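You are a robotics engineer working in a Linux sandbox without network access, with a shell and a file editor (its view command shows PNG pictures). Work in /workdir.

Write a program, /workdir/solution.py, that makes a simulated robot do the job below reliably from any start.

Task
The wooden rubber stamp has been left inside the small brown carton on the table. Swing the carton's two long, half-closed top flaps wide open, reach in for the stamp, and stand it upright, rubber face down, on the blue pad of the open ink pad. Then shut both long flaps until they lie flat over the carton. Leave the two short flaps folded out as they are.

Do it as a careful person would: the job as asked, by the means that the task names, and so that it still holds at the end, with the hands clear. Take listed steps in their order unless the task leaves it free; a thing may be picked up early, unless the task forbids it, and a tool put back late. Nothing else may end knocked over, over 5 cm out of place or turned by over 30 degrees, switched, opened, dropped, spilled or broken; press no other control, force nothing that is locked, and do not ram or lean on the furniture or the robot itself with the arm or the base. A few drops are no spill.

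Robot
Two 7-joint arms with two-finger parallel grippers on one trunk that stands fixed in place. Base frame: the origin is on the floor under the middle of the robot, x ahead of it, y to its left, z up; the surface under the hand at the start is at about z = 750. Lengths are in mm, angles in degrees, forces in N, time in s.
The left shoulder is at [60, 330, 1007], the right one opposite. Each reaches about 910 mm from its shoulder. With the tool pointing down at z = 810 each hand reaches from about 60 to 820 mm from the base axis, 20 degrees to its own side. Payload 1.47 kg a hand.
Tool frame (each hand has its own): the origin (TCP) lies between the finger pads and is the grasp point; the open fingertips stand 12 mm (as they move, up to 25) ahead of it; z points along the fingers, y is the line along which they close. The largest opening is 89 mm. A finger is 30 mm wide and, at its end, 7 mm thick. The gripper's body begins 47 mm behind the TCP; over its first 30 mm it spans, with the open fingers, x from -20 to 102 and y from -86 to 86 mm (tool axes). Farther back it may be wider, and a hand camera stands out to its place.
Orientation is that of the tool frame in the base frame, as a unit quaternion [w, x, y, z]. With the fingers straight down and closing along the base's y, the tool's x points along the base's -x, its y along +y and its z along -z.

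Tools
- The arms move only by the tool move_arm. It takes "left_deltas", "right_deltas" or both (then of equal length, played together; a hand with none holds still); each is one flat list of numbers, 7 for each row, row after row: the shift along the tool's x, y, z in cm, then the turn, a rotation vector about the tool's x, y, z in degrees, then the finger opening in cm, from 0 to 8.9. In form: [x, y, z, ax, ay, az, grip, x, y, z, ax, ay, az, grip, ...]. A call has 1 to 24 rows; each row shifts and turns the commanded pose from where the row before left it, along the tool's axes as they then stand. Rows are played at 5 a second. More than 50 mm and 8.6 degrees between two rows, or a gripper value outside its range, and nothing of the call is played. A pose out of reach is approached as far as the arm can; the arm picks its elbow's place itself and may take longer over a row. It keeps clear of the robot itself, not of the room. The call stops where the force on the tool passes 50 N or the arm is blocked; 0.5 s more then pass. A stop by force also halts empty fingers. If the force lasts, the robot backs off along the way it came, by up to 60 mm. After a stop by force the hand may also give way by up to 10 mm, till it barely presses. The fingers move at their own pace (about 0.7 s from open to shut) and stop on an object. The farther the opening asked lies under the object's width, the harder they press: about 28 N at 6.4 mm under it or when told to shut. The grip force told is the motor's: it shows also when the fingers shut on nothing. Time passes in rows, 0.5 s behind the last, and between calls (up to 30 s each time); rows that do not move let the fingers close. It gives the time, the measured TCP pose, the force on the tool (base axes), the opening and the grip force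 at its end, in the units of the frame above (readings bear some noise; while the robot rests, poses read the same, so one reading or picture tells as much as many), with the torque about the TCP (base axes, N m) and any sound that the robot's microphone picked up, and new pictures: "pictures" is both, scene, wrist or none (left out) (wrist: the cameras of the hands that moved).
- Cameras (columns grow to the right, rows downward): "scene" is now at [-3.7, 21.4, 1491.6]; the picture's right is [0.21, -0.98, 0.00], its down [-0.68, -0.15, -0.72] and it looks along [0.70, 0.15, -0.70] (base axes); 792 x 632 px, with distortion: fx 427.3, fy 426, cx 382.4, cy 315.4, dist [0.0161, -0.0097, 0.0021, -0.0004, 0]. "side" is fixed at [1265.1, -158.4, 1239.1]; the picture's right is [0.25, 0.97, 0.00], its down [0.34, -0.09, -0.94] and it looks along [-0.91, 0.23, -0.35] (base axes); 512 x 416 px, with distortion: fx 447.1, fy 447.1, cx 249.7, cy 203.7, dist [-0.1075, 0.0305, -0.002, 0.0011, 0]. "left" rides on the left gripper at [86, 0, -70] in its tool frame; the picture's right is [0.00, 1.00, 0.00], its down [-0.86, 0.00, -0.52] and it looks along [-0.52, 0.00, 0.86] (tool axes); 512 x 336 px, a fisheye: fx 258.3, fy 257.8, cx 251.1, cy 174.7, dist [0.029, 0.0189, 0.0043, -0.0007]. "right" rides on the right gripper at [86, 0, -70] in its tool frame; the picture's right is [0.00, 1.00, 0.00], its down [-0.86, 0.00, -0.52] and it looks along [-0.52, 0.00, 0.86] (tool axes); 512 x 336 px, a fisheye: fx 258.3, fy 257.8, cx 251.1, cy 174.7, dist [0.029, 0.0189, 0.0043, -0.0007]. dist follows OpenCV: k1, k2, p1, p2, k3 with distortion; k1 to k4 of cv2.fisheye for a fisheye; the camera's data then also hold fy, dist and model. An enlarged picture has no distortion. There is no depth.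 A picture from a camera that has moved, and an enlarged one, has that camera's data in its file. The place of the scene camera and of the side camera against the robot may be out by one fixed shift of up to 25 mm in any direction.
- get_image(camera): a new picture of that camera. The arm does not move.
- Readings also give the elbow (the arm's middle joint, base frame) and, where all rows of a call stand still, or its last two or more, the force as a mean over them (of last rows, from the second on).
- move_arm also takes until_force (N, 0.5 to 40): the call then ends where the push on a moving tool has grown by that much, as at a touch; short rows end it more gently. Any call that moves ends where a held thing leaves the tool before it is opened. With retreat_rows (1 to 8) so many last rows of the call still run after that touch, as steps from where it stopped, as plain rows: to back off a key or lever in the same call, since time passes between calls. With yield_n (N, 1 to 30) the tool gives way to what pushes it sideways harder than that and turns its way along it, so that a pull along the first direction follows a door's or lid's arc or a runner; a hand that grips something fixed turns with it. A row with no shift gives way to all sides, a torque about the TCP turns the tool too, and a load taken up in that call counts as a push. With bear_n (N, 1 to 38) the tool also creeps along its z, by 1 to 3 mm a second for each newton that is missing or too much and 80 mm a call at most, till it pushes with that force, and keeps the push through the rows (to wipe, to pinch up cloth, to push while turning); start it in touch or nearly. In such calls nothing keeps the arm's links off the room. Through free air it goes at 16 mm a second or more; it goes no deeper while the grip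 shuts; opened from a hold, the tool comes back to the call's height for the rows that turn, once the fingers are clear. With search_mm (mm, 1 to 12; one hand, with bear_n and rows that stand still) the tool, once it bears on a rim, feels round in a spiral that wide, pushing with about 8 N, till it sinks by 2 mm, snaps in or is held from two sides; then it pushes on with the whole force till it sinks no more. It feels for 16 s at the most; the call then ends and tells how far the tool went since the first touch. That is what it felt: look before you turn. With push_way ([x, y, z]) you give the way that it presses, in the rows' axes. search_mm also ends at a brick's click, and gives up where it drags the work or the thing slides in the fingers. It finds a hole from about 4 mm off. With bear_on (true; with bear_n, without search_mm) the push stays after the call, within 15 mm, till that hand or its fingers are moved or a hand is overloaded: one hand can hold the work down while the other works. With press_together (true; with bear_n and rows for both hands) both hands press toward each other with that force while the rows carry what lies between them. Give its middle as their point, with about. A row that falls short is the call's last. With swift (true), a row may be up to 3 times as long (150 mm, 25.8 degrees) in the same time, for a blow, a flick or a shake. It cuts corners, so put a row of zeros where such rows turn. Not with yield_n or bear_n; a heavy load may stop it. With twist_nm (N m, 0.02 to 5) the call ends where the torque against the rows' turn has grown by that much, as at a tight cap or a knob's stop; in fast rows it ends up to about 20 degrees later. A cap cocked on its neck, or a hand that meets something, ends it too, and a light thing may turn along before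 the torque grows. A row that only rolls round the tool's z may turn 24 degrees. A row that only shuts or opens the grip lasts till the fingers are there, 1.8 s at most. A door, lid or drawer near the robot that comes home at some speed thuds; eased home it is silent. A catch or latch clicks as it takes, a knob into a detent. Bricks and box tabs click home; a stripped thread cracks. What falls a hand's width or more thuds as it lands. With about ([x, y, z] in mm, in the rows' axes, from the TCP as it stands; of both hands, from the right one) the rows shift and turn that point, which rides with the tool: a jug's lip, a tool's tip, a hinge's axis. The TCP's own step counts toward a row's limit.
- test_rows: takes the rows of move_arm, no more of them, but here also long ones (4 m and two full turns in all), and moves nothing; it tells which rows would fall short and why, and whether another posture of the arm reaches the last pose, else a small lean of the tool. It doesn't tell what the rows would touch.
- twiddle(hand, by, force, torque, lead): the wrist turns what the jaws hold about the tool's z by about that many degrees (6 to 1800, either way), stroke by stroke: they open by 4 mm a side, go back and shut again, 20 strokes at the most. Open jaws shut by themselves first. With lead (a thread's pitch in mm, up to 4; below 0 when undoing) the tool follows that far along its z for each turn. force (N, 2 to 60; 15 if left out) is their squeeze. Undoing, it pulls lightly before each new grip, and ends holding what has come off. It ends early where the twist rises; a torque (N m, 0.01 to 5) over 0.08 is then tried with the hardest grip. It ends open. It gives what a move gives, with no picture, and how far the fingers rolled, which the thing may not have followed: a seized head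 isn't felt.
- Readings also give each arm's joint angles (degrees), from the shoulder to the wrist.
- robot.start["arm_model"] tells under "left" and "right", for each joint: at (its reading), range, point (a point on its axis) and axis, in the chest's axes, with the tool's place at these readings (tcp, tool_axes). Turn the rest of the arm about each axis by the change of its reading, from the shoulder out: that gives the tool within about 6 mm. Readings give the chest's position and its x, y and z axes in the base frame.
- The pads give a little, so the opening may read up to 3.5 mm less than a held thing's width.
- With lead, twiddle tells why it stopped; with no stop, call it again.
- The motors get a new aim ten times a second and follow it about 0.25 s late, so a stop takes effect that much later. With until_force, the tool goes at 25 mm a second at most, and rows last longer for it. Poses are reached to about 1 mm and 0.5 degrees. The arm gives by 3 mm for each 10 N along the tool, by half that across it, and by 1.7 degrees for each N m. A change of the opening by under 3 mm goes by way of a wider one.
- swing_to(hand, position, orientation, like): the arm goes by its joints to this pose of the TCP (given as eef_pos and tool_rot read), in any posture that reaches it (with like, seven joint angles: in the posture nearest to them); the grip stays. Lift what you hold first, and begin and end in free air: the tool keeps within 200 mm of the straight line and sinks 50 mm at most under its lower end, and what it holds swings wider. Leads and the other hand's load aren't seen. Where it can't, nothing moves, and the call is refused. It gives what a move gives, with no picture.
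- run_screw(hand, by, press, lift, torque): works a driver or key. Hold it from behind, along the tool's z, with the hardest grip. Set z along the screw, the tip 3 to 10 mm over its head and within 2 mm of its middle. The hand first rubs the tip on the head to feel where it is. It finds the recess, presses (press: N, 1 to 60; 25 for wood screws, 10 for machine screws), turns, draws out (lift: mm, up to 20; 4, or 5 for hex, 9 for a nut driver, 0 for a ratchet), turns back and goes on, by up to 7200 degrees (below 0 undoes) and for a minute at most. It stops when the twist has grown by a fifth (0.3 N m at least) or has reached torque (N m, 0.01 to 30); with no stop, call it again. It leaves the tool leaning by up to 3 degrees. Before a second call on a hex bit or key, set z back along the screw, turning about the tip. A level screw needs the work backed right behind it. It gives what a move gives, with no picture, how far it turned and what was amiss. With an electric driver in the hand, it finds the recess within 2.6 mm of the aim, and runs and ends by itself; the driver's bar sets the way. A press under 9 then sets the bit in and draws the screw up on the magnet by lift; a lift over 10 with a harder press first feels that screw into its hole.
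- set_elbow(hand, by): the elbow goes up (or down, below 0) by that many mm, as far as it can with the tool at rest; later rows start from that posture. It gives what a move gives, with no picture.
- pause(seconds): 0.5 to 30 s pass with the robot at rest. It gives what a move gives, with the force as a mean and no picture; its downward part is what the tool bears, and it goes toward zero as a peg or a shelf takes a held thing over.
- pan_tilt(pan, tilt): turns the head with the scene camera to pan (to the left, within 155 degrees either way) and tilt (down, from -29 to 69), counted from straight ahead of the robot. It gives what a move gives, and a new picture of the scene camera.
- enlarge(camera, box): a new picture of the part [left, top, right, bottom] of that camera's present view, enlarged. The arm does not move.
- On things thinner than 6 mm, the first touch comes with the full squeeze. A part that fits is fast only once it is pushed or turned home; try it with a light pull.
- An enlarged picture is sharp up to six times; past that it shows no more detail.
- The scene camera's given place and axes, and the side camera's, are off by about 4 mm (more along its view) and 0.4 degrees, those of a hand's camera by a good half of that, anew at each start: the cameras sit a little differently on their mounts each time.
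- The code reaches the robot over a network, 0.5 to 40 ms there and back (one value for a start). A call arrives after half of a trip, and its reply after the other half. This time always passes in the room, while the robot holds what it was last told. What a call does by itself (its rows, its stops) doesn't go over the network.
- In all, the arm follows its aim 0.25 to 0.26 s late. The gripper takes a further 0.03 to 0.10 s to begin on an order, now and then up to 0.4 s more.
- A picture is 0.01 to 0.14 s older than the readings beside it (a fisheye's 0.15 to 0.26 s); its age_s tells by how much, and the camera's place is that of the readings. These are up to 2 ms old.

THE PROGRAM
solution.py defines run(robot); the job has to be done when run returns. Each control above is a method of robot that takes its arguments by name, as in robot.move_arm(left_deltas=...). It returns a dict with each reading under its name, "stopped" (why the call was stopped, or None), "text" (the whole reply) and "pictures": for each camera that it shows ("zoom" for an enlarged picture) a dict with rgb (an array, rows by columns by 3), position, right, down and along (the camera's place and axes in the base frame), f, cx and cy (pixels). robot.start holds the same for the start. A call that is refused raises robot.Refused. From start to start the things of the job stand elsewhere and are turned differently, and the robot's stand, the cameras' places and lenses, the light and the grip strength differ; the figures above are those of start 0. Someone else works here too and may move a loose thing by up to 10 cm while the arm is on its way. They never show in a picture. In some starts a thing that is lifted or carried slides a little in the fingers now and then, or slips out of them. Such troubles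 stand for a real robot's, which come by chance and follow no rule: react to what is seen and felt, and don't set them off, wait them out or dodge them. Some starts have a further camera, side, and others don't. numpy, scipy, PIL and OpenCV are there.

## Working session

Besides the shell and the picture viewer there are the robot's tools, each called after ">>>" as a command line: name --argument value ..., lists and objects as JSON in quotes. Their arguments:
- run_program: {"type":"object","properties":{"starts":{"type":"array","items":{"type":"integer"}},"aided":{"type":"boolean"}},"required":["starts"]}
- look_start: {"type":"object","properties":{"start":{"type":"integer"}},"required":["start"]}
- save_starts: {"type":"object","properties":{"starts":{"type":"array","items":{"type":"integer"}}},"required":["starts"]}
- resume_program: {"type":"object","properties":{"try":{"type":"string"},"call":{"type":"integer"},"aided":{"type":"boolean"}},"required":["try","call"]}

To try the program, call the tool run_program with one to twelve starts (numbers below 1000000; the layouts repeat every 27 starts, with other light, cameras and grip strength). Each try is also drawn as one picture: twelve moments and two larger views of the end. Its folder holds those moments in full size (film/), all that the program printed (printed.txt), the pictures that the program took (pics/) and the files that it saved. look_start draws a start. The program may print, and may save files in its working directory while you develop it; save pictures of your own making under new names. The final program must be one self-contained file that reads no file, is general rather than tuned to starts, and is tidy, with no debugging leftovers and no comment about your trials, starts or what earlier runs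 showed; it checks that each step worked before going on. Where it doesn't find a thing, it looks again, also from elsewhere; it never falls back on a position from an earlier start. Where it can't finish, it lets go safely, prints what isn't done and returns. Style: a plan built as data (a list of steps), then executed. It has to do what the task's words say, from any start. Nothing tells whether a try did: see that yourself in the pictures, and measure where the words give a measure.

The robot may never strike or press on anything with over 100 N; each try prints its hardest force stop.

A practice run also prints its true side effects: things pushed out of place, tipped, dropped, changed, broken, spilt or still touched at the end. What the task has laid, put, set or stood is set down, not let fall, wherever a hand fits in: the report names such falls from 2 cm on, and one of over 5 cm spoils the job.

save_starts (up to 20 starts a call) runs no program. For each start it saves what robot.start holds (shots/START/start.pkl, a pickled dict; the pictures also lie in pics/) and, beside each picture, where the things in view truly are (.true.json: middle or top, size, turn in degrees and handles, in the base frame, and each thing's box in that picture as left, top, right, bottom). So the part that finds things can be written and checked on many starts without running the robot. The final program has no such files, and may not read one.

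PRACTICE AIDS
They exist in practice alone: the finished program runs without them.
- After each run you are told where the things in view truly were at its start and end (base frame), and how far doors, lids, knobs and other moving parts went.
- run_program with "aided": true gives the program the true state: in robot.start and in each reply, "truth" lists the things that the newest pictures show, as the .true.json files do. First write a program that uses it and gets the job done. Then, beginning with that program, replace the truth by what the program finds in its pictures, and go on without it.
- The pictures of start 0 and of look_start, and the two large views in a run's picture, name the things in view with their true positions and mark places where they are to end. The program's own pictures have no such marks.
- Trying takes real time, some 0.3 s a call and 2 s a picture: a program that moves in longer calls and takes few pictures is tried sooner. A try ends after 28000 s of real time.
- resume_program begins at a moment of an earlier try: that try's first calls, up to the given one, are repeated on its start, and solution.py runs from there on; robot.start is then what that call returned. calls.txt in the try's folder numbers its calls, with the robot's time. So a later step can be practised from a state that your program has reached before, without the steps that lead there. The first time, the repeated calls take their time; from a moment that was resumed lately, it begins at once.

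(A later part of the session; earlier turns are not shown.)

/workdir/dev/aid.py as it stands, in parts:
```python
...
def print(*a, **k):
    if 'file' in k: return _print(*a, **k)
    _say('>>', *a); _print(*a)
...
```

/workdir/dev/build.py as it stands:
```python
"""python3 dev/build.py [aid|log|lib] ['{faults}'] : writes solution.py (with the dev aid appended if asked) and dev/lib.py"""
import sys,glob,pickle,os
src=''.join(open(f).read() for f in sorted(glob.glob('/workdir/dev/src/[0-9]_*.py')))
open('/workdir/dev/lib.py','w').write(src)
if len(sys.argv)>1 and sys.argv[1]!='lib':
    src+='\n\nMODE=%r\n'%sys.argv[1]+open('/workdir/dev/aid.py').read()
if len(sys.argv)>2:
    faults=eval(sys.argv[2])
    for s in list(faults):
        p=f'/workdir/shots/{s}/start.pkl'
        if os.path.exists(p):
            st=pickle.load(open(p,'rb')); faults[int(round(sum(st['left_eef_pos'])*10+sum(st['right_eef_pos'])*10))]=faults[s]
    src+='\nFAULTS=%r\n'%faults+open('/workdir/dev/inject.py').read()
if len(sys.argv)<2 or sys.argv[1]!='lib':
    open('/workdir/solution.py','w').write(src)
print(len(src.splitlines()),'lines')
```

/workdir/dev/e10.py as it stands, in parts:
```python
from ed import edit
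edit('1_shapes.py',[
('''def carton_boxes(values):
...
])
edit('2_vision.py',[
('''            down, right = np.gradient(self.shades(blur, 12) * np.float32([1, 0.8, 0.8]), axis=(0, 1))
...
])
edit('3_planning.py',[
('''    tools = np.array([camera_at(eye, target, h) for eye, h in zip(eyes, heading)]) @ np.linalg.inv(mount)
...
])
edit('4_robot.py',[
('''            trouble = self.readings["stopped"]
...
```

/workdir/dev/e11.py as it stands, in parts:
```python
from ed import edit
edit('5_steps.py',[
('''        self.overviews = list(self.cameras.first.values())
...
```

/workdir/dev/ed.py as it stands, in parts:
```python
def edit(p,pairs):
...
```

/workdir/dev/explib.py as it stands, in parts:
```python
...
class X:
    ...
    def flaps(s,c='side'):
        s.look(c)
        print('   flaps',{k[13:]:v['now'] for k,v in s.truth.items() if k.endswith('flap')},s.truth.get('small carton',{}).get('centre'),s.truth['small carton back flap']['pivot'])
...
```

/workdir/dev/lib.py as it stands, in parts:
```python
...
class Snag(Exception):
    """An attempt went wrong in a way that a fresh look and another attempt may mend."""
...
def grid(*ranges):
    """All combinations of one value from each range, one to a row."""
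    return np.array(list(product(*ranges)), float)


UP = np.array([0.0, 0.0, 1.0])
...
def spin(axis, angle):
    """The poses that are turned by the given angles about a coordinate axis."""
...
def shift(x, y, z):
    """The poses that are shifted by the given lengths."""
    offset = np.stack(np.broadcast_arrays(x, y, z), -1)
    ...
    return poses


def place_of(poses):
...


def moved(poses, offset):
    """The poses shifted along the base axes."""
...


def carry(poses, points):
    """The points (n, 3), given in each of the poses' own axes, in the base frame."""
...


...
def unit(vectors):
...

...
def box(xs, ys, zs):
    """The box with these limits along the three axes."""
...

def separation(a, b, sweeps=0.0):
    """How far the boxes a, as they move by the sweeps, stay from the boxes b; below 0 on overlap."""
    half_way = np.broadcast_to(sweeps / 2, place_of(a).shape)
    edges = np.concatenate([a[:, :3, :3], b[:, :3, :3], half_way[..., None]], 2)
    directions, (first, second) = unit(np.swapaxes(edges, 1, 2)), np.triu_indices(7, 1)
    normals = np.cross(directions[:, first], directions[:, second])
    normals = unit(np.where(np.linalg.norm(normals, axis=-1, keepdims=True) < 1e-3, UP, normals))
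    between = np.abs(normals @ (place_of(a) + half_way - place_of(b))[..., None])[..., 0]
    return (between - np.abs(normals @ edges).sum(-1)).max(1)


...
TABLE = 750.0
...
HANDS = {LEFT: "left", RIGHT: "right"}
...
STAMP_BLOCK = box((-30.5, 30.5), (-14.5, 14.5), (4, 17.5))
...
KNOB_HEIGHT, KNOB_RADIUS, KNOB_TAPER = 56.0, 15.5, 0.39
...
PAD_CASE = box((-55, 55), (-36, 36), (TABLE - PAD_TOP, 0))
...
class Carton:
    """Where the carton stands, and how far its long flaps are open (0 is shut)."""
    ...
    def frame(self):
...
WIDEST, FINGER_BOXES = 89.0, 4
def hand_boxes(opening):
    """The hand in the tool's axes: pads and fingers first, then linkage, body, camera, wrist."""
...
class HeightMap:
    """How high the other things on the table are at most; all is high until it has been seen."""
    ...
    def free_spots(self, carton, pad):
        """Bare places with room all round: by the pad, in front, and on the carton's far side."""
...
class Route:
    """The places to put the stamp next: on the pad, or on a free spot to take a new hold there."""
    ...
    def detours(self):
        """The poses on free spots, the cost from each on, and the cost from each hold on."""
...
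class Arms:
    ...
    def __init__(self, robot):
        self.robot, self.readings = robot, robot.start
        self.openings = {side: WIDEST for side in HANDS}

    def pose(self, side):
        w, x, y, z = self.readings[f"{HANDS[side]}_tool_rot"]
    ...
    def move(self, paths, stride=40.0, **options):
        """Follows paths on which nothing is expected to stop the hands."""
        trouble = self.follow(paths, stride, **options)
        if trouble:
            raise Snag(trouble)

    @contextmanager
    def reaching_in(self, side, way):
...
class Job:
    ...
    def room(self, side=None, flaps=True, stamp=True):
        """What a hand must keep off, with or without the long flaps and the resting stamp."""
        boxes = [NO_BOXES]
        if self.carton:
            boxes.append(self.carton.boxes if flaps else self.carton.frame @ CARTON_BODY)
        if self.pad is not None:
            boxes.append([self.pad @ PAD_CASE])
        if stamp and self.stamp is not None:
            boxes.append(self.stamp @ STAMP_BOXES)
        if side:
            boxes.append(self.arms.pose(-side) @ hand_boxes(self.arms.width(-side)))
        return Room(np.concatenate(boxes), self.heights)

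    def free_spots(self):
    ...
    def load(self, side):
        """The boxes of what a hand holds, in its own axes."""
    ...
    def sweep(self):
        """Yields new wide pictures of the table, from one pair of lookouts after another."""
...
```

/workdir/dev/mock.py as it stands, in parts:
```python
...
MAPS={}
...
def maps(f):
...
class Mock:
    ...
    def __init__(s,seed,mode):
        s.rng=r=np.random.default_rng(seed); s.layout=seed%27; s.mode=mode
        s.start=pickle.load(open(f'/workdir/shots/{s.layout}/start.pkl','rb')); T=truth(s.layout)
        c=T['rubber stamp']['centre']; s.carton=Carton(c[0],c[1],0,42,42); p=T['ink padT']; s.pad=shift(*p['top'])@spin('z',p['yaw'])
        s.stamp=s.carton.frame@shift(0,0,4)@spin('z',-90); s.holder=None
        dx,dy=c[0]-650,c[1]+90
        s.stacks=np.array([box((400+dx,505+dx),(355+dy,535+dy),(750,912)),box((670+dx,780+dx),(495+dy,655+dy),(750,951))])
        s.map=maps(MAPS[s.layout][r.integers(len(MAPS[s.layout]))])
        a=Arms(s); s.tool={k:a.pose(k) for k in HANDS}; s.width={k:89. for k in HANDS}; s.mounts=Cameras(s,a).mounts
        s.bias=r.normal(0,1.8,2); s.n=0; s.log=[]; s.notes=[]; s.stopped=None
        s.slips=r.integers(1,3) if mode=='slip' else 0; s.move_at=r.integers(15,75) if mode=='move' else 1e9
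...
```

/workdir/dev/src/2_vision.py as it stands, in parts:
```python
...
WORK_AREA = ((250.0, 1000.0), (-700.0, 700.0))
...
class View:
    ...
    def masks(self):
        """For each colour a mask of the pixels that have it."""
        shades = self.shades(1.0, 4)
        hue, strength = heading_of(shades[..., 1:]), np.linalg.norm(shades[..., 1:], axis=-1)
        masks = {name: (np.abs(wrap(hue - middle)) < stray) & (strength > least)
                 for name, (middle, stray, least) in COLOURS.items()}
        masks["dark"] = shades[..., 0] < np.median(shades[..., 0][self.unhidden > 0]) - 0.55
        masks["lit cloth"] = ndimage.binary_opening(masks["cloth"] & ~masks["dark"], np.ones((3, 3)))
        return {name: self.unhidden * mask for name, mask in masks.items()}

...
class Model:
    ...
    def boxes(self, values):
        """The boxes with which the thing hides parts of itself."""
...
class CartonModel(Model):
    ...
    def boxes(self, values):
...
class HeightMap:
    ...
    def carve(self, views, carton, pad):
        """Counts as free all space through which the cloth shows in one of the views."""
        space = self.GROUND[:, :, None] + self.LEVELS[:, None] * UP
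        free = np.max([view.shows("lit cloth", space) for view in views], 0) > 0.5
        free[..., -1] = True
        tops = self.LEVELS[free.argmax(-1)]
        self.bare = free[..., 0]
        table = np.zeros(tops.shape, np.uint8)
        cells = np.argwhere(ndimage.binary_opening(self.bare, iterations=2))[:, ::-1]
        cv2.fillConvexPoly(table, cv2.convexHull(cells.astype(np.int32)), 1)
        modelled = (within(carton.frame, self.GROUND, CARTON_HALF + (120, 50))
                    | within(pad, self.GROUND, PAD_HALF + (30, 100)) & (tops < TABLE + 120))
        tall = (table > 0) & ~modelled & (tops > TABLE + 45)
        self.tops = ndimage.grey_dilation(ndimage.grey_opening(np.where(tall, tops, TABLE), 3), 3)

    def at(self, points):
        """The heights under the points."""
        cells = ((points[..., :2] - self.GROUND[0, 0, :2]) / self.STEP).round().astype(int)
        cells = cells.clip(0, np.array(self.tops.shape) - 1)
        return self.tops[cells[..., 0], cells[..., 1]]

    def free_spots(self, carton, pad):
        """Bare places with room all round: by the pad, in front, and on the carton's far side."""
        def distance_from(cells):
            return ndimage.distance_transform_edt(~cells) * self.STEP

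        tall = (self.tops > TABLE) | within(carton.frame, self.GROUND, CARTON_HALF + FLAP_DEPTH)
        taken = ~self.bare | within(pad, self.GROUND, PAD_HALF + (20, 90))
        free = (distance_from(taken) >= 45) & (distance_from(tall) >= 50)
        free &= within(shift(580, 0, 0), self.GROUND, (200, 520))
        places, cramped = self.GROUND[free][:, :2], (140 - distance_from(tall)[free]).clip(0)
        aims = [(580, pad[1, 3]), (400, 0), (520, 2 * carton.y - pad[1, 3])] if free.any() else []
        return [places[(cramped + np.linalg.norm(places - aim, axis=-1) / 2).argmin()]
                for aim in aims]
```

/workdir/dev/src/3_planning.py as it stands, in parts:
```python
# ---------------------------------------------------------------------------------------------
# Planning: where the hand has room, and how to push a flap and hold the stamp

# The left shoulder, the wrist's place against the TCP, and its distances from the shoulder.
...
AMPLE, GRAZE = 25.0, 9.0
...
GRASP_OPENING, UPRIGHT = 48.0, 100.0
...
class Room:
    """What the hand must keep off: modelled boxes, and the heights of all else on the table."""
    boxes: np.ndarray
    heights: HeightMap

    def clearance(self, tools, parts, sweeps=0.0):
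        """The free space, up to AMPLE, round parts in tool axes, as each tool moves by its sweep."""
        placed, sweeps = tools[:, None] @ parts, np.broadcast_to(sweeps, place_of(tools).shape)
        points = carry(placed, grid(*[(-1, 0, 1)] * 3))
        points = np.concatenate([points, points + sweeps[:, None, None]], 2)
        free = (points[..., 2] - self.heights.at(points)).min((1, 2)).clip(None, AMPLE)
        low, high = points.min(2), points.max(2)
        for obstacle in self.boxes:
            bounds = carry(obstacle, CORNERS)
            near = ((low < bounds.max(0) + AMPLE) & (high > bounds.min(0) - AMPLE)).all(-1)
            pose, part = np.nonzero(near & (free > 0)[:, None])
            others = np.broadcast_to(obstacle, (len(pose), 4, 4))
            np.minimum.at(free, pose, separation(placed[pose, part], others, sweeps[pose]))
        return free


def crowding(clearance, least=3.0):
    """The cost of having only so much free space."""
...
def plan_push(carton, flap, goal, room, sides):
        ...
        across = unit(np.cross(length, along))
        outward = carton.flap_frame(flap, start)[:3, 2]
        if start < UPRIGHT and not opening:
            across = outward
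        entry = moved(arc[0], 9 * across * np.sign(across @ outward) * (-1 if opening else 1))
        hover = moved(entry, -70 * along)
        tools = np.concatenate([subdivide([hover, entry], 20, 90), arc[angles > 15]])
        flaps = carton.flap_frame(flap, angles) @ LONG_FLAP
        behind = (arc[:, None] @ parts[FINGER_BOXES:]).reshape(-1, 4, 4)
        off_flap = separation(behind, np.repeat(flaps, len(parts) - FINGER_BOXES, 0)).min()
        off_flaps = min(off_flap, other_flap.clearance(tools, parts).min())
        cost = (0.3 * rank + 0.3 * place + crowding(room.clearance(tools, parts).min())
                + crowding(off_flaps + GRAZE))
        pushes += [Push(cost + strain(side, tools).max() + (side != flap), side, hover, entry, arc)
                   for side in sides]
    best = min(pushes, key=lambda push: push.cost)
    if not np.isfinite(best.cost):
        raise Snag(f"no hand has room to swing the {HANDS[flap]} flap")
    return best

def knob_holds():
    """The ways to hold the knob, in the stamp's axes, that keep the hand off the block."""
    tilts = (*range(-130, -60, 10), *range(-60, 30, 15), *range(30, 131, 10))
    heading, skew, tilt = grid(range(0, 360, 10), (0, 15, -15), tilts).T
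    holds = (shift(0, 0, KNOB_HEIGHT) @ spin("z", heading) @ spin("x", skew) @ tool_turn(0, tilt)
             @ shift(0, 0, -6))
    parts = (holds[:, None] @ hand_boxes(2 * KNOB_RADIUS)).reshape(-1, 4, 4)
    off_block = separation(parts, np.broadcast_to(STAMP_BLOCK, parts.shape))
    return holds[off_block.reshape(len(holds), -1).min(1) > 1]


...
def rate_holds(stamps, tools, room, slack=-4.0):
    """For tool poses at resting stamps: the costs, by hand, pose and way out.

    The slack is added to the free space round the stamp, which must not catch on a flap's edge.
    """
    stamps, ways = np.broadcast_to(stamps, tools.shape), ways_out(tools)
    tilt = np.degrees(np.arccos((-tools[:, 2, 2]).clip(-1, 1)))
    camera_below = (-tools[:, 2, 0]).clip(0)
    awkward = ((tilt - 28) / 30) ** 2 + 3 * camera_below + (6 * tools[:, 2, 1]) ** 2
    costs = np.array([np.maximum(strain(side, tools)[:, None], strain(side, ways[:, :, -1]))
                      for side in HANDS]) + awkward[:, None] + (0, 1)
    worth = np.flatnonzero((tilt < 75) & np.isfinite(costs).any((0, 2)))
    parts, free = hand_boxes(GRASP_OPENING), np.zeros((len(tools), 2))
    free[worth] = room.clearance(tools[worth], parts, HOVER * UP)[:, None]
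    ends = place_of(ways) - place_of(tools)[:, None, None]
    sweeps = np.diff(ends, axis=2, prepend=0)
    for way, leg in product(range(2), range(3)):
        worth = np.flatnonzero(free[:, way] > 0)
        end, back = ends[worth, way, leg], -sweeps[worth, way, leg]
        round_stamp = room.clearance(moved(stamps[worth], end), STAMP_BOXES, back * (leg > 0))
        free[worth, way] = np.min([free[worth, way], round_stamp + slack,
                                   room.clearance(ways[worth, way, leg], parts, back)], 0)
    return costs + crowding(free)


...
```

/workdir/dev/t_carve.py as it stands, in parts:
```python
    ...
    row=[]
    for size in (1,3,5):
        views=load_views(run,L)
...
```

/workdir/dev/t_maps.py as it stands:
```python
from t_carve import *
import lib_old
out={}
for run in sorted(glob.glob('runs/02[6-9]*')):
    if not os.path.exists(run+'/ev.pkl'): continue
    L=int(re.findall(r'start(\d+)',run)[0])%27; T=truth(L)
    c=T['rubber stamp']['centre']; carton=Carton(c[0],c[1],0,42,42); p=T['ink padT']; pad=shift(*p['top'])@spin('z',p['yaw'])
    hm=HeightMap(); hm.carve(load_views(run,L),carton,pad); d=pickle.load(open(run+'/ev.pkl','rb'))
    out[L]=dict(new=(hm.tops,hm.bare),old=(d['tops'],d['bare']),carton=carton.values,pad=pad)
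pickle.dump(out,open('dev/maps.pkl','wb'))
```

```bash
cd /workdir; export OMP_NUM_THREADS=1 OPENBLAS_NUM_THREADS=1; python3 - <<'E'
import sys; sys.path.insert(0,'dev')
from ed import edit
edit('1_shapes.py',[
('''    """How far the boxes a, as they move by the sweeps, stay from the boxes b; below 0 on overlap."""''',
 '''    """How far the boxes a, moving by the sweeps, stay from the boxes b; below 0 on overlap."""'''),
])
edit('2_vision.py',[
('''        masks["lit cloth"] = ndimage.binary_opening(masks["cloth"] & ~masks["dark"], np.ones((3, 3)))
''','''        masks["lit cloth"] = ndimage.grey_opening(masks["cloth"] & ~masks["dark"], 3)
'''),
('np.where(tall, tops, TABLE), 3), 3)','np.where(tall, tops, TABLE), 3), 5)'),
])
edit('3_planning.py',[
(('''    """What the hand must keep off: modelled boxes''','''        placed, sweeps = '''),
'''    """What the hand must keep off: modelled boxes, the heights of all else, and past bumps."""
    boxes: np.ndarray
    heights: HeightMap
    bumps: tuple = ()

    def misgiving(self, tools):
        """The cost of tool poses that are like those in which a hand has met something unseen."""
        return sum(3.0 * (np.linalg.norm(place_of(tools) - place_of(bump), axis=-1) < 150)
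                   * (tools[:, :3, 2] @ bump[:3, 2] > 0.94) for bump in self.bumps)

    def clearance(self, tools, parts, sweeps=0.0):
        """The free space, up to AMPLE, round parts in tool axes as each tool moves by its sweep."""
'''),
('''    awkward = ((tilt - 28) / 30) ** 2 + 3 * camera_below + (6 * tools[:, 2, 1]) ** 2
''','''    awkward = (((tilt - 28) / 30) ** 2 + 3 * camera_below + (6 * tools[:, 2, 1]) ** 2
               + room.misgiving(tools))
'''),
])
edit('4_robot.py',[
('''        self.openings = {side: WIDEST for side in HANDS}
''','''        self.openings = {side: WIDEST for side in HANDS}
        self.bumps = ()
'''),
('''        if trouble:
            raise Snag(trouble)
''','''        if trouble:
            self.bumps += tuple(map(self.pose, paths))
            raise Snag(trouble)
'''),
])
edit('5_steps.py',[('return Room(np.concatenate(boxes), self.heights)','return Room(np.concatenate(boxes), self.heights, self.arms.bumps)')])
edit('/workdir/dev/mock.py',[
("box((400+dx,505+dx),(355+dy,535+dy),(750,912)),box((670+dx,780+dx),(495+dy,655+dy),(750,951))","box((368+dx,525+dx),(390+dy,515+dy),(750,912)),box((649+dx,800+dx),(520+dy,630+dy),(750,951))"),
("s.map=maps(MAPS[s.layout][r.integers(len(MAPS[s.layout]))])","r.integers(len(MAPS[s.layout])); s.map=pickle.load(open('/workdir/dev/maps.pkl','rb'))[s.layout]['new']"),
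])
E
python3 dev/build.py lib; python3 dev/t_maps.py; sed -i 's/^    for size in (1,3,5):/    for size in (1,):/; /v.masks\[.cloth.\]=/d' dev/t_carve.py; python3 dev/t_carve.py | tr '\n' ';'; awk 'length>100' dev/lib.py
(nohup python3 dev/mock.py slip 400 454 > /tmp/mk/slip1.txt 2>&1 & nohup python3 dev/mock.py slip 454 508 > /tmp/mk/slip2.txt 2>&1 &) ; sleep 420; cat /tmp/mk/slip?.txt
```

```text
1791 lines
21  93% 100% n  79 bare7506 spots3; 3  95% 100% n  75 bare7555 spots3; 9 100% 100% n  91 bare7834 spots3;15  97% 100% n  69 bare7171 spots3;16  93% 100% n  79 bare6867 spots3;21  93% 100% n  89 bare7453 spots3; 0  92% 100% n  75 bare7639 spots3; 1  97% 100% n  83 bare7884 spots3; 2 100% 100% n  80 bare7312 spots3; 4  98% 100% n  78 bare7178 spots3; 5  95% 100% n  76 bare7590 spots3; 6  92% 100% n  79 bare7536 spots3; 7  93% 100% n  77 bare7362 spots3; 8  92% 100% n   8 bare7412 spots3;10  92%  99% n  95 bare8378 spots3;11 100% 100% n   2 bare8036 spots3;12  95% 100% n  90 bare7342 spots3;13  93% 100% n  56 bare7658 spots3;14  93% 100% n  82 bare7353 spots3;17  97% 100% n  69 bare7358 spots3;18 100% 100% n  71 bare7071 spots3;19  93% 100% n  60 bare7327 spots3;20 100% 100% n  23 bare7788 spots3;22 100% 100% n  81 bare7664 spots3;23  95% 100% n  94 bare7311 spots3;24  93% 100% n  55 bare8074 spots3;25 100% 100% n  71 bare7662 spots3;26  93% 100% n  69 bare7343 spots3;slip 400 L22 ok 187 55s (69 drop in); 72:the stamp has slipped out
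slip 401 L23 ok 264 284s (75 drop out); 77:the stamp has slipped out; (123 drop out); 127:the stamp has slipped out
slip 454 L22 ok 272 284s (70 drop in); 71:the stamp has slipped out; (89 drop out); 93:the stamp has slipped out
slip 455 L23 ok 190 68s (78 drop out); 80:the stamp has slipped out; (94 drop out); 98:the stamp has slipped out
```

```bash
cd /workdir; export OMP_NUM_THREADS=1 OPENBLAS_NUM_THREADS=1; pkill -f dev/mock.py; cat > dev/t_prof2.py <<'E'
import sys,pickle,time,cProfile,pstats
sys.path.insert(0,'/workdir/dev')
from lib import *
M=pickle.load(open('dev/maps.pkl','rb')); s=9
carton,pad=Carton(*M[s]['carton'][:3],167,167),M[s]['pad']; hm=HeightMap(); hm.tops,hm.bare=M[s]['new']
room=Room(np.concatenate([carton.boxes,[pad@PAD_CASE]]),hm)
route=Route(pad,hm.free_spots(carton,pad),room); stamp=carton.frame@shift(0,0,4)@spin("z",-90)
p=cProfile.Profile(); r=p.runcall(route.take,stamp); print(r[1].round(2), np.nan_to_num(route.detours[2],posinf=0).sum())
pstats.Stats(p).sort_stats('tottime').print_stats(8)
E
python3 dev/t_prof2.py | grep -v '^$' | cut -c1-150
```

```text
[[ 8.700e-01 -0.000e+00  5.000e-01  5.970e+02]
 [ 0.000e+00 -1.000e+00 -0.000e+00 -4.000e+01]
 [ 5.000e-01  0.000e+00 -8.700e-01  8.152e+02]
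 [ 0.000e+00  0.000e+00  0.000e+00  1.000e+00]] 53156.1503640748
         2564201 function calls in 76.028 seconds
   Ordered by: internal time
   List reduced from 144 to 8 due to restriction <8>
   ncalls  tottime  percall  cumtime  percall filename:lineno(function)
    96124   31.905    0.000   31.905    0.000 {method 'reduce' of 'numpy.ufunc' objects}
     1079   10.666    0.010   17.042    0.016 /workdir/dev/lib.py:796(at)
     1079    9.769    0.009   73.264    0.068 /workdir/dev/lib.py:842(clearance)
    12035    5.804    0.000    5.924    0.000 /workdir/dev/lib.py:64(carry)
    10790    1.843    0.000    8.724    0.001 /workdir/dev/lib.py:118(separation)
     1079    1.351    0.001    1.351    0.001 {method 'round' of 'numpy.ndarray' objects}
```

```bash
cd /workdir; export OMP_NUM_THREADS=1 OPENBLAS_NUM_THREADS=1; python3 - <<'E'
import sys; sys.path.insert(0,'dev')
from ed import edit
edit('1_shapes.py',[
('''def separation(a, b''','''def bounds_of(boxes, sweeps=0.0):
    """The least and the greatest coordinates that boxes reach, moving by the sweeps."""
    half = np.abs(boxes[..., :3, :3]) @ np.ones(3) + np.abs(sweeps) / 2
    return place_of(boxes) + sweeps / 2 - half, place_of(boxes) + sweeps / 2 + half


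def separation(a, b'''),
])
edit('2_vision.py',[
('''        cells = ((points[..., :2] - self.GROUND[0, 0, :2]) / self.STEP).round().astype(int)
        cells = cells.clip(0, np.array(self.tops.shape) - 1)
        return self.tops[cells[..., 0], cells[..., 1]]
''','''        return self.tops[tuple(((points[..., axis].clip(low, high) - low) / self.STEP + 0.5)
                               .astype(int) for axis, (low, high) in enumerate(WORK_AREA))]
'''),
])
edit('3_planning.py',[
(('''        points = carry(placed, grid(''','''            pose, part = np.nonzero'''),
'''        skin = carry(parts, grid(*[(-1, 0, 1)] * 3)).reshape(-1, 3)
        points = carry(np.array([tools, moved(tools, sweeps)]), skin)
        free = (points[..., 2] - self.heights.at(points)).min((0, 2)).clip(None, AMPLE)
        low, high = bounds_of(placed, sweeps[:, None])
        for obstacle, least, most in zip(self.boxes, *bounds_of(self.boxes)):
            near = ((low < most + AMPLE) & (high > least - AMPLE)).all(-1)
'''),
])
E
python3 dev/build.py lib; python3 dev/t_prof2.py | grep -v '^$' | cut -c1-150; sed -n '/def at(self/,/^$/p;/def clearance/,/^$/p' dev/lib.py
```

```text
1795 lines
[[ 8.700e-01 -0.000e+00  5.000e-01  5.970e+02]
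 [ 0.000e+00 -1.000e+00 -0.000e+00 -4.000e+01]
 [ 5.000e-01  0.000e+00 -8.700e-01  8.152e+02]
 [ 0.000e+00  0.000e+00  0.000e+00  1.000e+00]] 53156.1503640748
         2516725 function calls in 33.775 seconds
   Ordered by: internal time
   List reduced from 146 to 8 due to restriction <8>
   ncalls  tottime  percall  cumtime  percall filename:lineno(function)
     2324    8.343    0.004    8.365    0.004 /workdir/dev/lib.py:64(carry)
     1079    4.044    0.004   31.106    0.029 /workdir/dev/lib.py:847(clearance)
    72386    2.887    0.000    2.887    0.000 {method 'reduce' of 'numpy.ufunc' objects}
     1079    1.953    0.002    5.936    0.006 /workdir/dev/lib.py:802(at)
    10790    1.683    0.000    8.093    0.001 /workdir/dev/lib.py:124(separation)
     2158    1.513    0.001    1.577    0.001 /workdir/dev/lib.py:118(bounds_of)
     3237    1.294    0.000    3.983    0.001 /workdir/dev/lib.py:804(<genexpr>)
    def at(self, points):
        """The heights under the points."""
        return self.tops[tuple(((points[..., axis].clip(low, high) - low) / self.STEP + 0.5)
                               .astype(int) for axis, (low, high) in enumerate(WORK_AREA))]

    def clearance(self, tools, parts, sweeps=0.0):
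        """The free space, up to AMPLE, round parts in tool axes as each tool moves by its sweep."""
        placed, sweeps = tools[:, None] @ parts, np.broadcast_to(sweeps, place_of(tools).shape)
        skin = carry(parts, grid(*[(-1, 0, 1)] * 3)).reshape(-1, 3)
        points = carry(np.array([tools, moved(tools, sweeps)]), skin)
        free = (points[..., 2] - self.heights.at(points)).min((0, 2)).clip(None, AMPLE)
        low, high = bounds_of(placed, sweeps[:, None])
        for obstacle, least, most in zip(self.boxes, *bounds_of(self.boxes)):
            near = ((low < most + AMPLE) & (high > least - AMPLE)).all(-1)
            pose, part = np.nonzero(near & (free > 0)[:, None])
            others = np.broadcast_to(obstacle, (len(pose), 4, 4))
            np.minimum.at(free, pose, separation(placed[pose, part], others, sweeps[pose]))
        return free
```

```bash
cd /workdir; export OMP_NUM_THREADS=1 OPENBLAS_NUM_THREADS=1; python3 - <<'E'
import sys; sys.path.insert(0,'dev')
from ed import edit
edit('2_vision.py',[
(('''        return self.tops[tuple(''','''
    def free_spots'''),
'''        rows, columns = (np.rint((points[..., axis].clip(low, high) - low) / self.STEP).astype(int)
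                         for axis, (low, high) in enumerate(WORK_AREA))
        return self.tops[rows, columns]
'''),
])
E
python3 dev/build.py lib; awk 'length>100' dev/lib.py
python3 dev/mock.py slip 400 454 > /tmp/mk/slip1.txt 2>&1 & python3 dev/mock.py slip 454 508 > /tmp/mk/slip2.txt 2>&1; wait; cat /tmp/mk/slip?.txt | grep -c ' ok '
```

```text
1796 lines
Still running in the background as job /tmp/bash_jobs.1000/adc7d0afc699 (pid 17344).
```

```bash
cat /tmp/mk/slip?.txt | cut -c1-260
```

```text
slip 400 L22 ok 187 36s (69 drop in); 72:the stamp has slipped out
slip 401 L23 ok 264 138s (75 drop out); 77:the stamp has slipped out; (123 drop out); 127:the stamp has slipped out
slip 402 L24 ok 231 88s (73 drop out); 76:the stamp has slipped out; (158 drop out); 159:the stamp has slipped out
slip 403 L25 ok 256 70s (77 drop in); 80:the stamp has slipped out; (114 drop in); 115:the stamp has slipped out; 172:the ink pad isn't seen where it was
slip 404 L26 FAIL 275 389s (69 drop in); 70:the stamp has slipped out; (92 drop out); 95:the stamp has slipped out; 133:force hand-block; 275:stand the stamp on the ink pad; shut both long flaps; leave the stamp standing on the ink pad.
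slip 405 L0 ok 202 84s (71 drop out); 73:the stamp has slipped out; 83:force hand-block
slip 406 L1 ok 205 58s (68 drop in); 69:the stamp has slipped out; (85 drop out); 88:the stamp has slipped out; 117:no hand has room to get at the stamp
slip 407 L2 ok 153 24s 
slip 408 L3 ok 218 91s (68 drop in); 69:the stamp has slipped out; (85 drop out); 88:the stamp has slipped out
slip 409 L4 ok 291 133s (80 drop out); 83:there was nothing to bear on; (115 drop out); 119:the stamp has slipped out; 229:the ink pad isn't seen where it was
slip 410 L5 ok 213 68s (73 drop out); 76:the stamp has slipped out; (112 drop out); 113:the stamp has slipped out
slip 454 L22 ok 272 143s (70 drop in); 71:the stamp has slipped out; (89 drop out); 93:the stamp has slipped out
slip 455 L23 ok 190 36s (78 drop out); 80:the stamp has slipped out; (94 drop out); 98:the stamp has slipped out
slip 456 L24 FAIL 238 411s (75 drop out); 78:the stamp has slipped out; 94:force hand-block; 238:stand the stamp on the ink pad; shut both long flaps; leave the stamp standing on the ink pad.
slip 457 L25 ok 155 20s 
slip 458 L26 ok 197 54s (71 drop in); 72:the stamp has slipped out; (88 drop in); 89:the stamp has slipped out; 116:the ink pad isn't seen where it was
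slip 459 L0 ok 198 32s (74 drop out); 77:the stamp has slipped out; (91 drop out); 95:the stamp has slipped out; 114:the ink pad isn't seen where it was
slip 460 L1 ok 288 100s (70 drop in); 73:the stamp has slipped out; (135 drop in); 139:the stamp has slipped out; 201:the ink pad isn't seen where it was
slip 461 L2 ok 184 91s (71 drop out); 73:the stamp has slipped out; (85 drop out); 86:the stamp has slipped out
slip 462 L3 ok 189 27s (73 drop in); 76:the stamp has slipped out
slip 463 L4 ok 190 40s (73 drop out); 76:the stamp has slipped out; (90 drop out); 93:the stamp has slipped out
slip 464 L5 ok 230 102s (74 drop in); 75:the stamp has slipped out
slip 465 L6 ok 191 64s (68 drop in); 69:the stamp has slipped out; 110:the ink pad isn't seen where it was
slip 466 L7 ok 150 23s 
```

```bash
cd /workdir; export OMP_NUM_THREADS=1 OPENBLAS_NUM_THREADS=1; kill -- -$(cat /tmp/bash_jobs.1000/adc7d0afc699/pid); (timeout 500 python3 dev/mock.py slip 456 > /tmp/mk/456.txt 2>&1 & timeout 500 python3 dev/mock.py slip 404 > /tmp/mk/404.txt 2>&1; wait); sed -n '/drop to/,$p' /tmp/mk/456.txt | head -50; echo; sed -n '/drop to/,$p' /tmp/mk/404.txt | head -80
```

```text
   ** drop to [537.3  77.  765.5] [ 0.5 -0.9  0. ]
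 75 r [483 164 979] h-8 t29 w0 
 76 r [483 164 874] h-8 t29 w0 
 77 r [483 164 979] h-8 t29 w0 
>> stand the stamp on the ink pad: the stamp has slipped out
 79 r [ 526 -299 1097] h2 t32 w0 
 80 r [ 526 -299 1097] h2 t32 w89 
 82 l [485 164 959] h0 t19 w89 
 85 l [506  93 951] h-30 t31 w89 
 88 l [498 149 874] h118 t31 w89 
 89 l [498 149 874] h118 t31 w89 
 90 l [498 149 874] h118 t31 w48 
 92 l [523 102 806] h118 t31 w48 force hand-block
 93 l [498 149 874] h118 t31 w48 
>> stand the stamp on the ink pad: force hand-block
 95 l [540  74 954] h29 t19 w48 
 96 l [540  74 954] h29 t19 w89 
 99 l [542  73 954] h0 t19 w89 
 102 l [525 160 874] h102 t30 w89 
 103 l [525 160 874] h102 t30 w48 
 105 l [539 103 806] h102 t30 w48 force hand-block
 106 l [525 160 874] h102 t30 w48 
>> stand the stamp on the ink pad: force hand-block
 108 l [541  74 954] h29 t19 w48 
 109 l [541  74 954] h29 t19 w89 
 112 l [524 161 874] h102 t30 w89 
 113 l [524 161 874] h102 t30 w48 
 115 l [538 103 806] h102 t30 w48 force hand-block
 116 l [524 161 874] h102 t30 w48 
>> stand the stamp on the ink pad: force hand-block
 118 l [540  75 954] h29 t19 w48 
 119 l [540  75 954] h29 t19 w89 
 122 l [524 160 874] h102 t30 w89 
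 123 l [524 160 874] h102 t30 w48 
 125 l [538 103 806] h102 t30 w48 force hand-block
 126 l [524 160 874] h102 t30 w48 
>> stand the stamp on the ink pad: force hand-block
 128 l [540  75 954] h29 t19 w48 
 129 l [540  75 954] h29 t19 w89 
 132 l [524 160 874] h102 t30 w89 
 133 l [524 160 874] h102 t30 w48 
 135 l [538 103 806] h102 t30 w48 force hand-block
 136 l [524 160 874] h102 t30 w48 
>> stand the stamp on the ink pad: force hand-block
 138 l [540  75 954] h29 t19 w48 
 139 l [540  75 954] h29 t19 w89 
 142 l [525 161 874] h102 t30 w89 
 143 l [525 161 874] h102 t30 w48 
 145 l [539 103 806] h102 t30 w48 force hand-block
 146 l [525 161 874] h102 t30 w48 

   ** drop to [647.6 -51.9 784. ] [0. 0. 1.]
 69 l [647 -41 965] h0 t30 w0 
>> stand the stamp on the ink pad: the stamp has slipped out
 71 l [614 -22 955] h-29 t31 w0 
 72 l [614 -22 955] h-29 t31 w89 
 75 l [615 -34 969] h-29 t31 w89 
 78 l [ 615  -34 1089] h-29 t31 w89 
 81 l [645 -51 965] h-18 t30 w89 
 82 l [645 -51 965] h-18 t30 w48 
 86 l [645 -51 860] h-18 t30 w48 
 88 l [645 -53 815] h-18 t30 w48 
 89 l [645 -53 815] h-18 t30 w31 
 90 l [645 -51 965] h-18 t30 w31 
   ** drop to [655.5 109.9 765.5] [ 0.7 -0.7  0. ]
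 92 l [657 193 979] h-72 t30 w0 
 93 l [657 193 874] h-72 t30 w0 
 94 l [657 193 979] h-72 t30 w0 
>> stand the stamp on the ink pad: the stamp has slipped out
 96 l [624 212 955] h-29 t31 w0 
 97 l [624 212 955] h-29 t31 w89 
 100 l [599 206 917] h-59 t56 w89 
 102 l [599 206 917] h-59 t56 w0 
 104 l [616 206 915] h-74 t55 w0 
 105 r [ 554 -293 1097] h2 t32 w0 
 107 r [ 619 -287  913] h75 t55 w0 
 110 l [631 151 875] h-74 t55 w0 | r [ 633 -231  873] h75 t55 w0 
 111 l [632  46 971] h-74 t55 w0 | r [ 633 -126  971] h75 t55 w0 
 112 l [ 617  102 1011] h-74 t55 w0 | r [ 618 -182 1011] h75 t55 w0 
 114 r [ 554 -198 1097] h2 t32 w0 
 115 r [ 554 -198 1097] h2 t32 w89 
 117 l [ 552  113 1097] h-2 t32 w0 
 118 l [ 552  113 1097] h-2 t32 w89 
 122 l [623 128 951] h-29 t31 w89 
 125 l [613 183 873] h122 t20 w89 
 126 l [613 183 873] h122 t20 w89 
 127 l [613 183 873] h122 t20 w48 
 129 l [646 134 805] h122 t20 w48 
 131 l [648 133 804] h122 t20 w48 force hand-block
 132 l [613 183 873] h122 t20 w48 
>> stand the stamp on the ink pad: force hand-block
 134 l [658 108 955] h30 t19 w48 
 135 l [658 108 955] h30 t19 w89 
 138 l [613 184 873] h122 t20 w89 
 139 l [613 184 873] h122 t20 w48 
 141 l [647 135 805] h122 t20 w48 
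 143 l [648 133 804] h122 t20 w48 force hand-block
 144 l [613 184 873] h122 t20 w48 
>> stand the stamp on the ink pad: force hand-block
 146 l [658 109 955] h30 t19 w48 
 147 l [658 109 955] h30 t19 w89 
 150 l [613 184 873] h122 t20 w89 
 151 l [613 184 873] h122 t20 w48 
 153 l [647 134 805] h122 t20 w48 
 155 l [647 132 804] h122 t20 w48 force hand-block
 156 l [613 184 873] h122 t20 w48 
>> stand the stamp on the ink pad: force hand-block
 158 l [658 109 955] h30 t19 w48 
 159 l [658 109 955] h30 t19 w89 
 162 l [612 184 873] h122 t20 w89 
 163 l [612 184 873] h122 t20 w48 
 165 l [646 135 805] h122 t20 w48 
 167 l [647 133 804] h122 t20 w48 force hand-block
 168 l [612 184 873] h122 t20 w48 
>> stand the stamp on the ink pad: force hand-block
 170 l [658 109 955] h30 t19 w48 
 171 l [658 109 955] h30 t19 w89 
 174 l [612 183 873] h122 t20 w89 
 175 l [612 183 873] h122 t20 w48 
 177 l [646 134 805] h122 t20 w48 
 179 l [648 134 804] h122 t20 w48 force hand-block
 180 l [612 183 873] h122 t20 w48 
>> stand the stamp on the ink pad: force hand-block
 182 l [657 108 955] h30 t19 w48 
 183 l [657 108 955] h30 t19 w89 
 186 l [658 109 955] h0 t19 w89 
 189 l [612 185 873] h122 t20 w89 
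 190 l [612 185 873] h122 t20 w48 
 192 l [646 135 805] h122 t20 w48 
 194 l [647 133 804] h122 t20 w48 force hand-block
 195 l [612 185 873] h122 t20 w48 
```

```bash
cd /workdir; export OMP_NUM_THREADS=1 OPENBLAS_NUM_THREADS=1; python3 - <<'E'
import sys; sys.path.insert(0,'dev')
from ed import edit
edit('3_planning.py',[
(('''        return sum(3.0 * (np''','''
    def clearance'''),
'''        count = sum((np.linalg.norm(place_of(tools) - place_of(bump), axis=-1) < 150)
                    & (tools[:, :3, 2] @ bump[:3, 2] > 0.94) for bump in self.bumps)
        return np.where(count < 3, 3.0 * count, np.inf)
'''),
('''def knob_holds():''','''def off_block(holds, opening, sweeps=np.zeros(3)):
    """How far the hand stays from the stamp's block, for poses and sweeps in the stamp's axes."""
    parts = holds[:, None] @ hand_boxes(opening)
    return separation(parts, STAMP_BLOCK, sweeps[..., None, :]).min(1)


def knob_holds():'''),
(('''    parts = (holds[:, None] @ hand_boxes(2 * KNOB_RADIUS)).reshape''','''

HOLDS = '''),'''    return holds[off_block(holds, 2 * KNOB_RADIUS) > 1]
'''),
('''    return costs + crowding(free)
''','''    worth, way = np.nonzero(free > 0)
    into = np.linalg.inv(stamps[worth])
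    holds, starts = into @ tools[worth], into @ ways[worth, way, 0]
    free[worth, way] *= off_block(holds, GRASP_OPENING, place_of(starts) - place_of(holds)) > 2
    return costs + crowding(free)
'''),
('''            others = np.broadcast_to(obstacle, (len(pose), 4, 4))
            np.minimum.at(free, pose, separation(placed[pose, part], others, sweeps[pose]))
''','''            np.minimum.at(free, pose, separation(placed[pose, part], obstacle, sweeps[pose]))
'''),
('''        behind = (arc[:, None] @ parts[FINGER_BOXES:]).reshape(-1, 4, 4)
        off_flap = separation(behind, np.repeat(flaps, len(parts) - FINGER_BOXES, 0)).min()
''','''        off_flap = separation(arc[:, None] @ parts[FINGER_BOXES:], flaps[:, None]).min()
'''),
])
edit('1_shapes.py',[
(('''    half_way = np.broadcast_to(sweeps / 2''','''

# ------'''),
'''    a, b = np.broadcast_arrays(a, b)
    half_way = np.broadcast_to(sweeps / 2, place_of(a).shape)
    edges = np.concatenate([a[..., :3, :3], b[..., :3, :3], half_way[..., None]], -1)
    directions, (first, second) = unit(np.swapaxes(edges, -1, -2)), np.triu_indices(7, 1)
    normals = np.cross(directions[..., first, :], directions[..., second, :])
    normals = unit(np.where(np.linalg.norm(normals, axis=-1, keepdims=True) < 1e-3, UP, normals))
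    between = np.abs(normals @ (place_of(a) + half_way - place_of(b))[..., None])[..., 0]
    return (between - np.abs(normals @ edges).sum(-1)).max(-1)
'''),
])
E
python3 dev/build.py lib; awk 'length>100' dev/lib.py; python3 dev/t_prof2.py | grep -v '^$' | cut -c1-150; python3 - <<'E'
import sys; sys.path.insert(0,'dev')
import lib,lib_old,numpy as np
print(lib.HOLDS.shape,lib_old.HOLDS.shape,np.allclose(lib.HOLDS,lib_old.HOLDS))
E
```

```text
1804 lines
[[ 8.700e-01 -0.000e+00  5.000e-01  5.970e+02]
 [ 0.000e+00 -1.000e+00 -0.000e+00 -4.000e+01]
 [ 5.000e-01  0.000e+00 -8.700e-01  8.152e+02]
 [ 0.000e+00  0.000e+00  0.000e+00  1.000e+00]] 53182.36329235548
         2626202 function calls in 40.336 seconds
   Ordered by: internal time
   List reduced from 161 to 8 due to restriction <8>
   ncalls  tottime  percall  cumtime  percall filename:lineno(function)
     2324    8.566    0.004    8.587    0.004 /workdir/dev/lib.py:64(carry)
    75374    4.776    0.000    4.776    0.000 {method 'reduce' of 'numpy.ufunc' objects}
     1079    4.132    0.004   32.007    0.030 /workdir/dev/lib.py:850(clearance)
    10873    3.367    0.000   14.293    0.001 /workdir/dev/lib.py:124(separation)
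     1079    1.909    0.002    6.011    0.006 /workdir/dev/lib.py:803(at)
     3237    1.794    0.001    4.102    0.001 /workdir/dev/lib.py:805(<genexpr>)
(2274, 4, 4) (2274, 4, 4) True
```

```bash
cd /workdir; export OMP_NUM_THREADS=1 OPENBLAS_NUM_THREADS=1
python3 dev/mock.py slip 404 450 > /tmp/mk/slip1.txt 2>&1 & python3 dev/mock.py slip 456 502 > /tmp/mk/slip2.txt 2>&1; wait; cat /tmp/mk/slip?.txt | grep -c ' ok '
```

```text
Still running in the background as job /tmp/bash_jobs.1000/297dbf36009a (pid 17708).
```

```bash
sleep 500; cat /tmp/mk/slip?.txt | sed -E 's/[0-9]+:the stamp has slipped out;? ?//g; s/stand the stamp on the ink pad; shut both.*/../' | cut -c1-220
```

```text
slip 404 L26 ok 266 124s (69 drop in); (92 drop out); 203:the ink pad isn't seen where it was
slip 405 L0 ok 192 71s (71 drop out); 
slip 406 L1 ok 205 68s (68 drop in); (85 drop out); 117:no hand has room to get at the stamp
slip 407 L2 ok 153 26s 
slip 408 L3 ok 218 103s (68 drop in); (85 drop out); 
slip 409 L4 ok 291 156s (80 drop out); 83:there was nothing to bear on; (115 drop out); 229:the ink pad isn't seen where it was
slip 410 L5 ok 213 73s (73 drop out); (112 drop out); 
slip 411 L6 ok 188 39s (71 drop out); (89 drop out); 
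slip 412 L7 ok 209 81s (74 drop out); 89:HIT load-pad -3 [651 139 822] h-61 t40; (91 drop out); 
slip 413 L8 ok 217 118s (68 drop in); 
slip 414 L9 ok 187 87s (69 drop in); 
slip 415 L10 ok 190 61s (69 drop in); (87 drop out); 89:force hand-knob
slip 416 L11 ok 197 72s (72 drop in); 
slip 417 L12 ok 206 34s (74 drop in); 
slip 418 L13 ok 268 125s (71 drop in); (111 drop in); 
slip 419 L14 ok 185 69s (69 drop in); (89 drop in); 
slip 420 L15 ok 184 66s (71 drop out); (87 drop out); 
slip 421 L16 ok 241 109s (70 drop in); 157:the ink pad isn't seen where it was
slip 422 L17 ok 186 67s (71 drop out); (85 drop out); 
slip 423 L18 ok 219 92s (69 drop in); (127 drop out); 128:the ink pad isn't seen where it was
slip 424 L19 FAIL 778 65s (74 drop in); 128:the stamp isn't seen; 778:..
slip 425 L20 ok 174 30s (75 drop out); 
slip 426 L21 ok 232 104s (70 drop in); (110 drop in); 
slip 427 L22 ok 192 37s (71 drop in); 
slip 428 L23 ok 235 135s (71 drop out); (134 drop out); 
slip 429 L24 ok 205 85s (71 drop out); (107 drop out); 
slip 456 L24 ok 223 105s (75 drop out); 158:the ink pad isn't seen where it was
slip 457 L25 ok 155 25s 
slip 458 L26 ok 197 68s (71 drop in); (88 drop in); 116:the ink pad isn't seen where it was
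slip 459 L0 ok 198 41s (74 drop out); (91 drop out); 114:the ink pad isn't seen where it was
slip 460 L1 ok 288 130s (70 drop in); (135 drop in); 201:the ink pad isn't seen where it was
slip 461 L2 ok 184 112s (71 drop out); (85 drop out); 
slip 462 L3 ok 189 28s (73 drop in); 
slip 463 L4 ok 190 44s (73 drop out); (90 drop out); 
slip 464 L5 ok 230 114s (74 drop in); 
slip 465 L6 ok 191 71s (68 drop in); 110:the ink pad isn't seen where it was
slip 466 L7 ok 150 23s 
slip 467 L8 ok 180 69s (68 drop in); (83 drop in); 
slip 468 L9 ok 197 85s (77 drop in); 
slip 469 L10 ok 223 75s (69 drop in); 142:the ink pad isn't seen where it was
slip 470 L11 ok 149 22s 
slip 471 L12 FAIL 413 211s (68 drop in); (93 drop in); 413:..
slip 472 L13 ok 197 49s (72 drop out); 129:HIT load-pad -8 [573 301 784] h-133 t38; 130:HIT load-pad -7 [573 301 787] h-133 t38; 137:the ink pad isn't seen where it was
slip 473 L14 ok 168 32s (68 drop in); 
slip 474 L15 ok 206 132s (75 drop out); (89 drop out); 
slip 475 L16 ok 175 89s (71 drop out); 
slip 476 L17 ok 273 123s (69 drop in); 186:the ink pad isn't seen where it was
slip 477 L18 ok 151 26s 
slip 478 L19 ok 257 122s (68 drop in); (89 drop in); 
slip 479 L20 ok 164 29s (70 drop out); 
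slip 480 L21 ok 226 110s (71 drop out); (112 drop out); 
slip 481 L22 ok 200 83s (69 drop in); (95 drop out); 97:force hand-knob
slip 482 L23 ok 157 28s 
```

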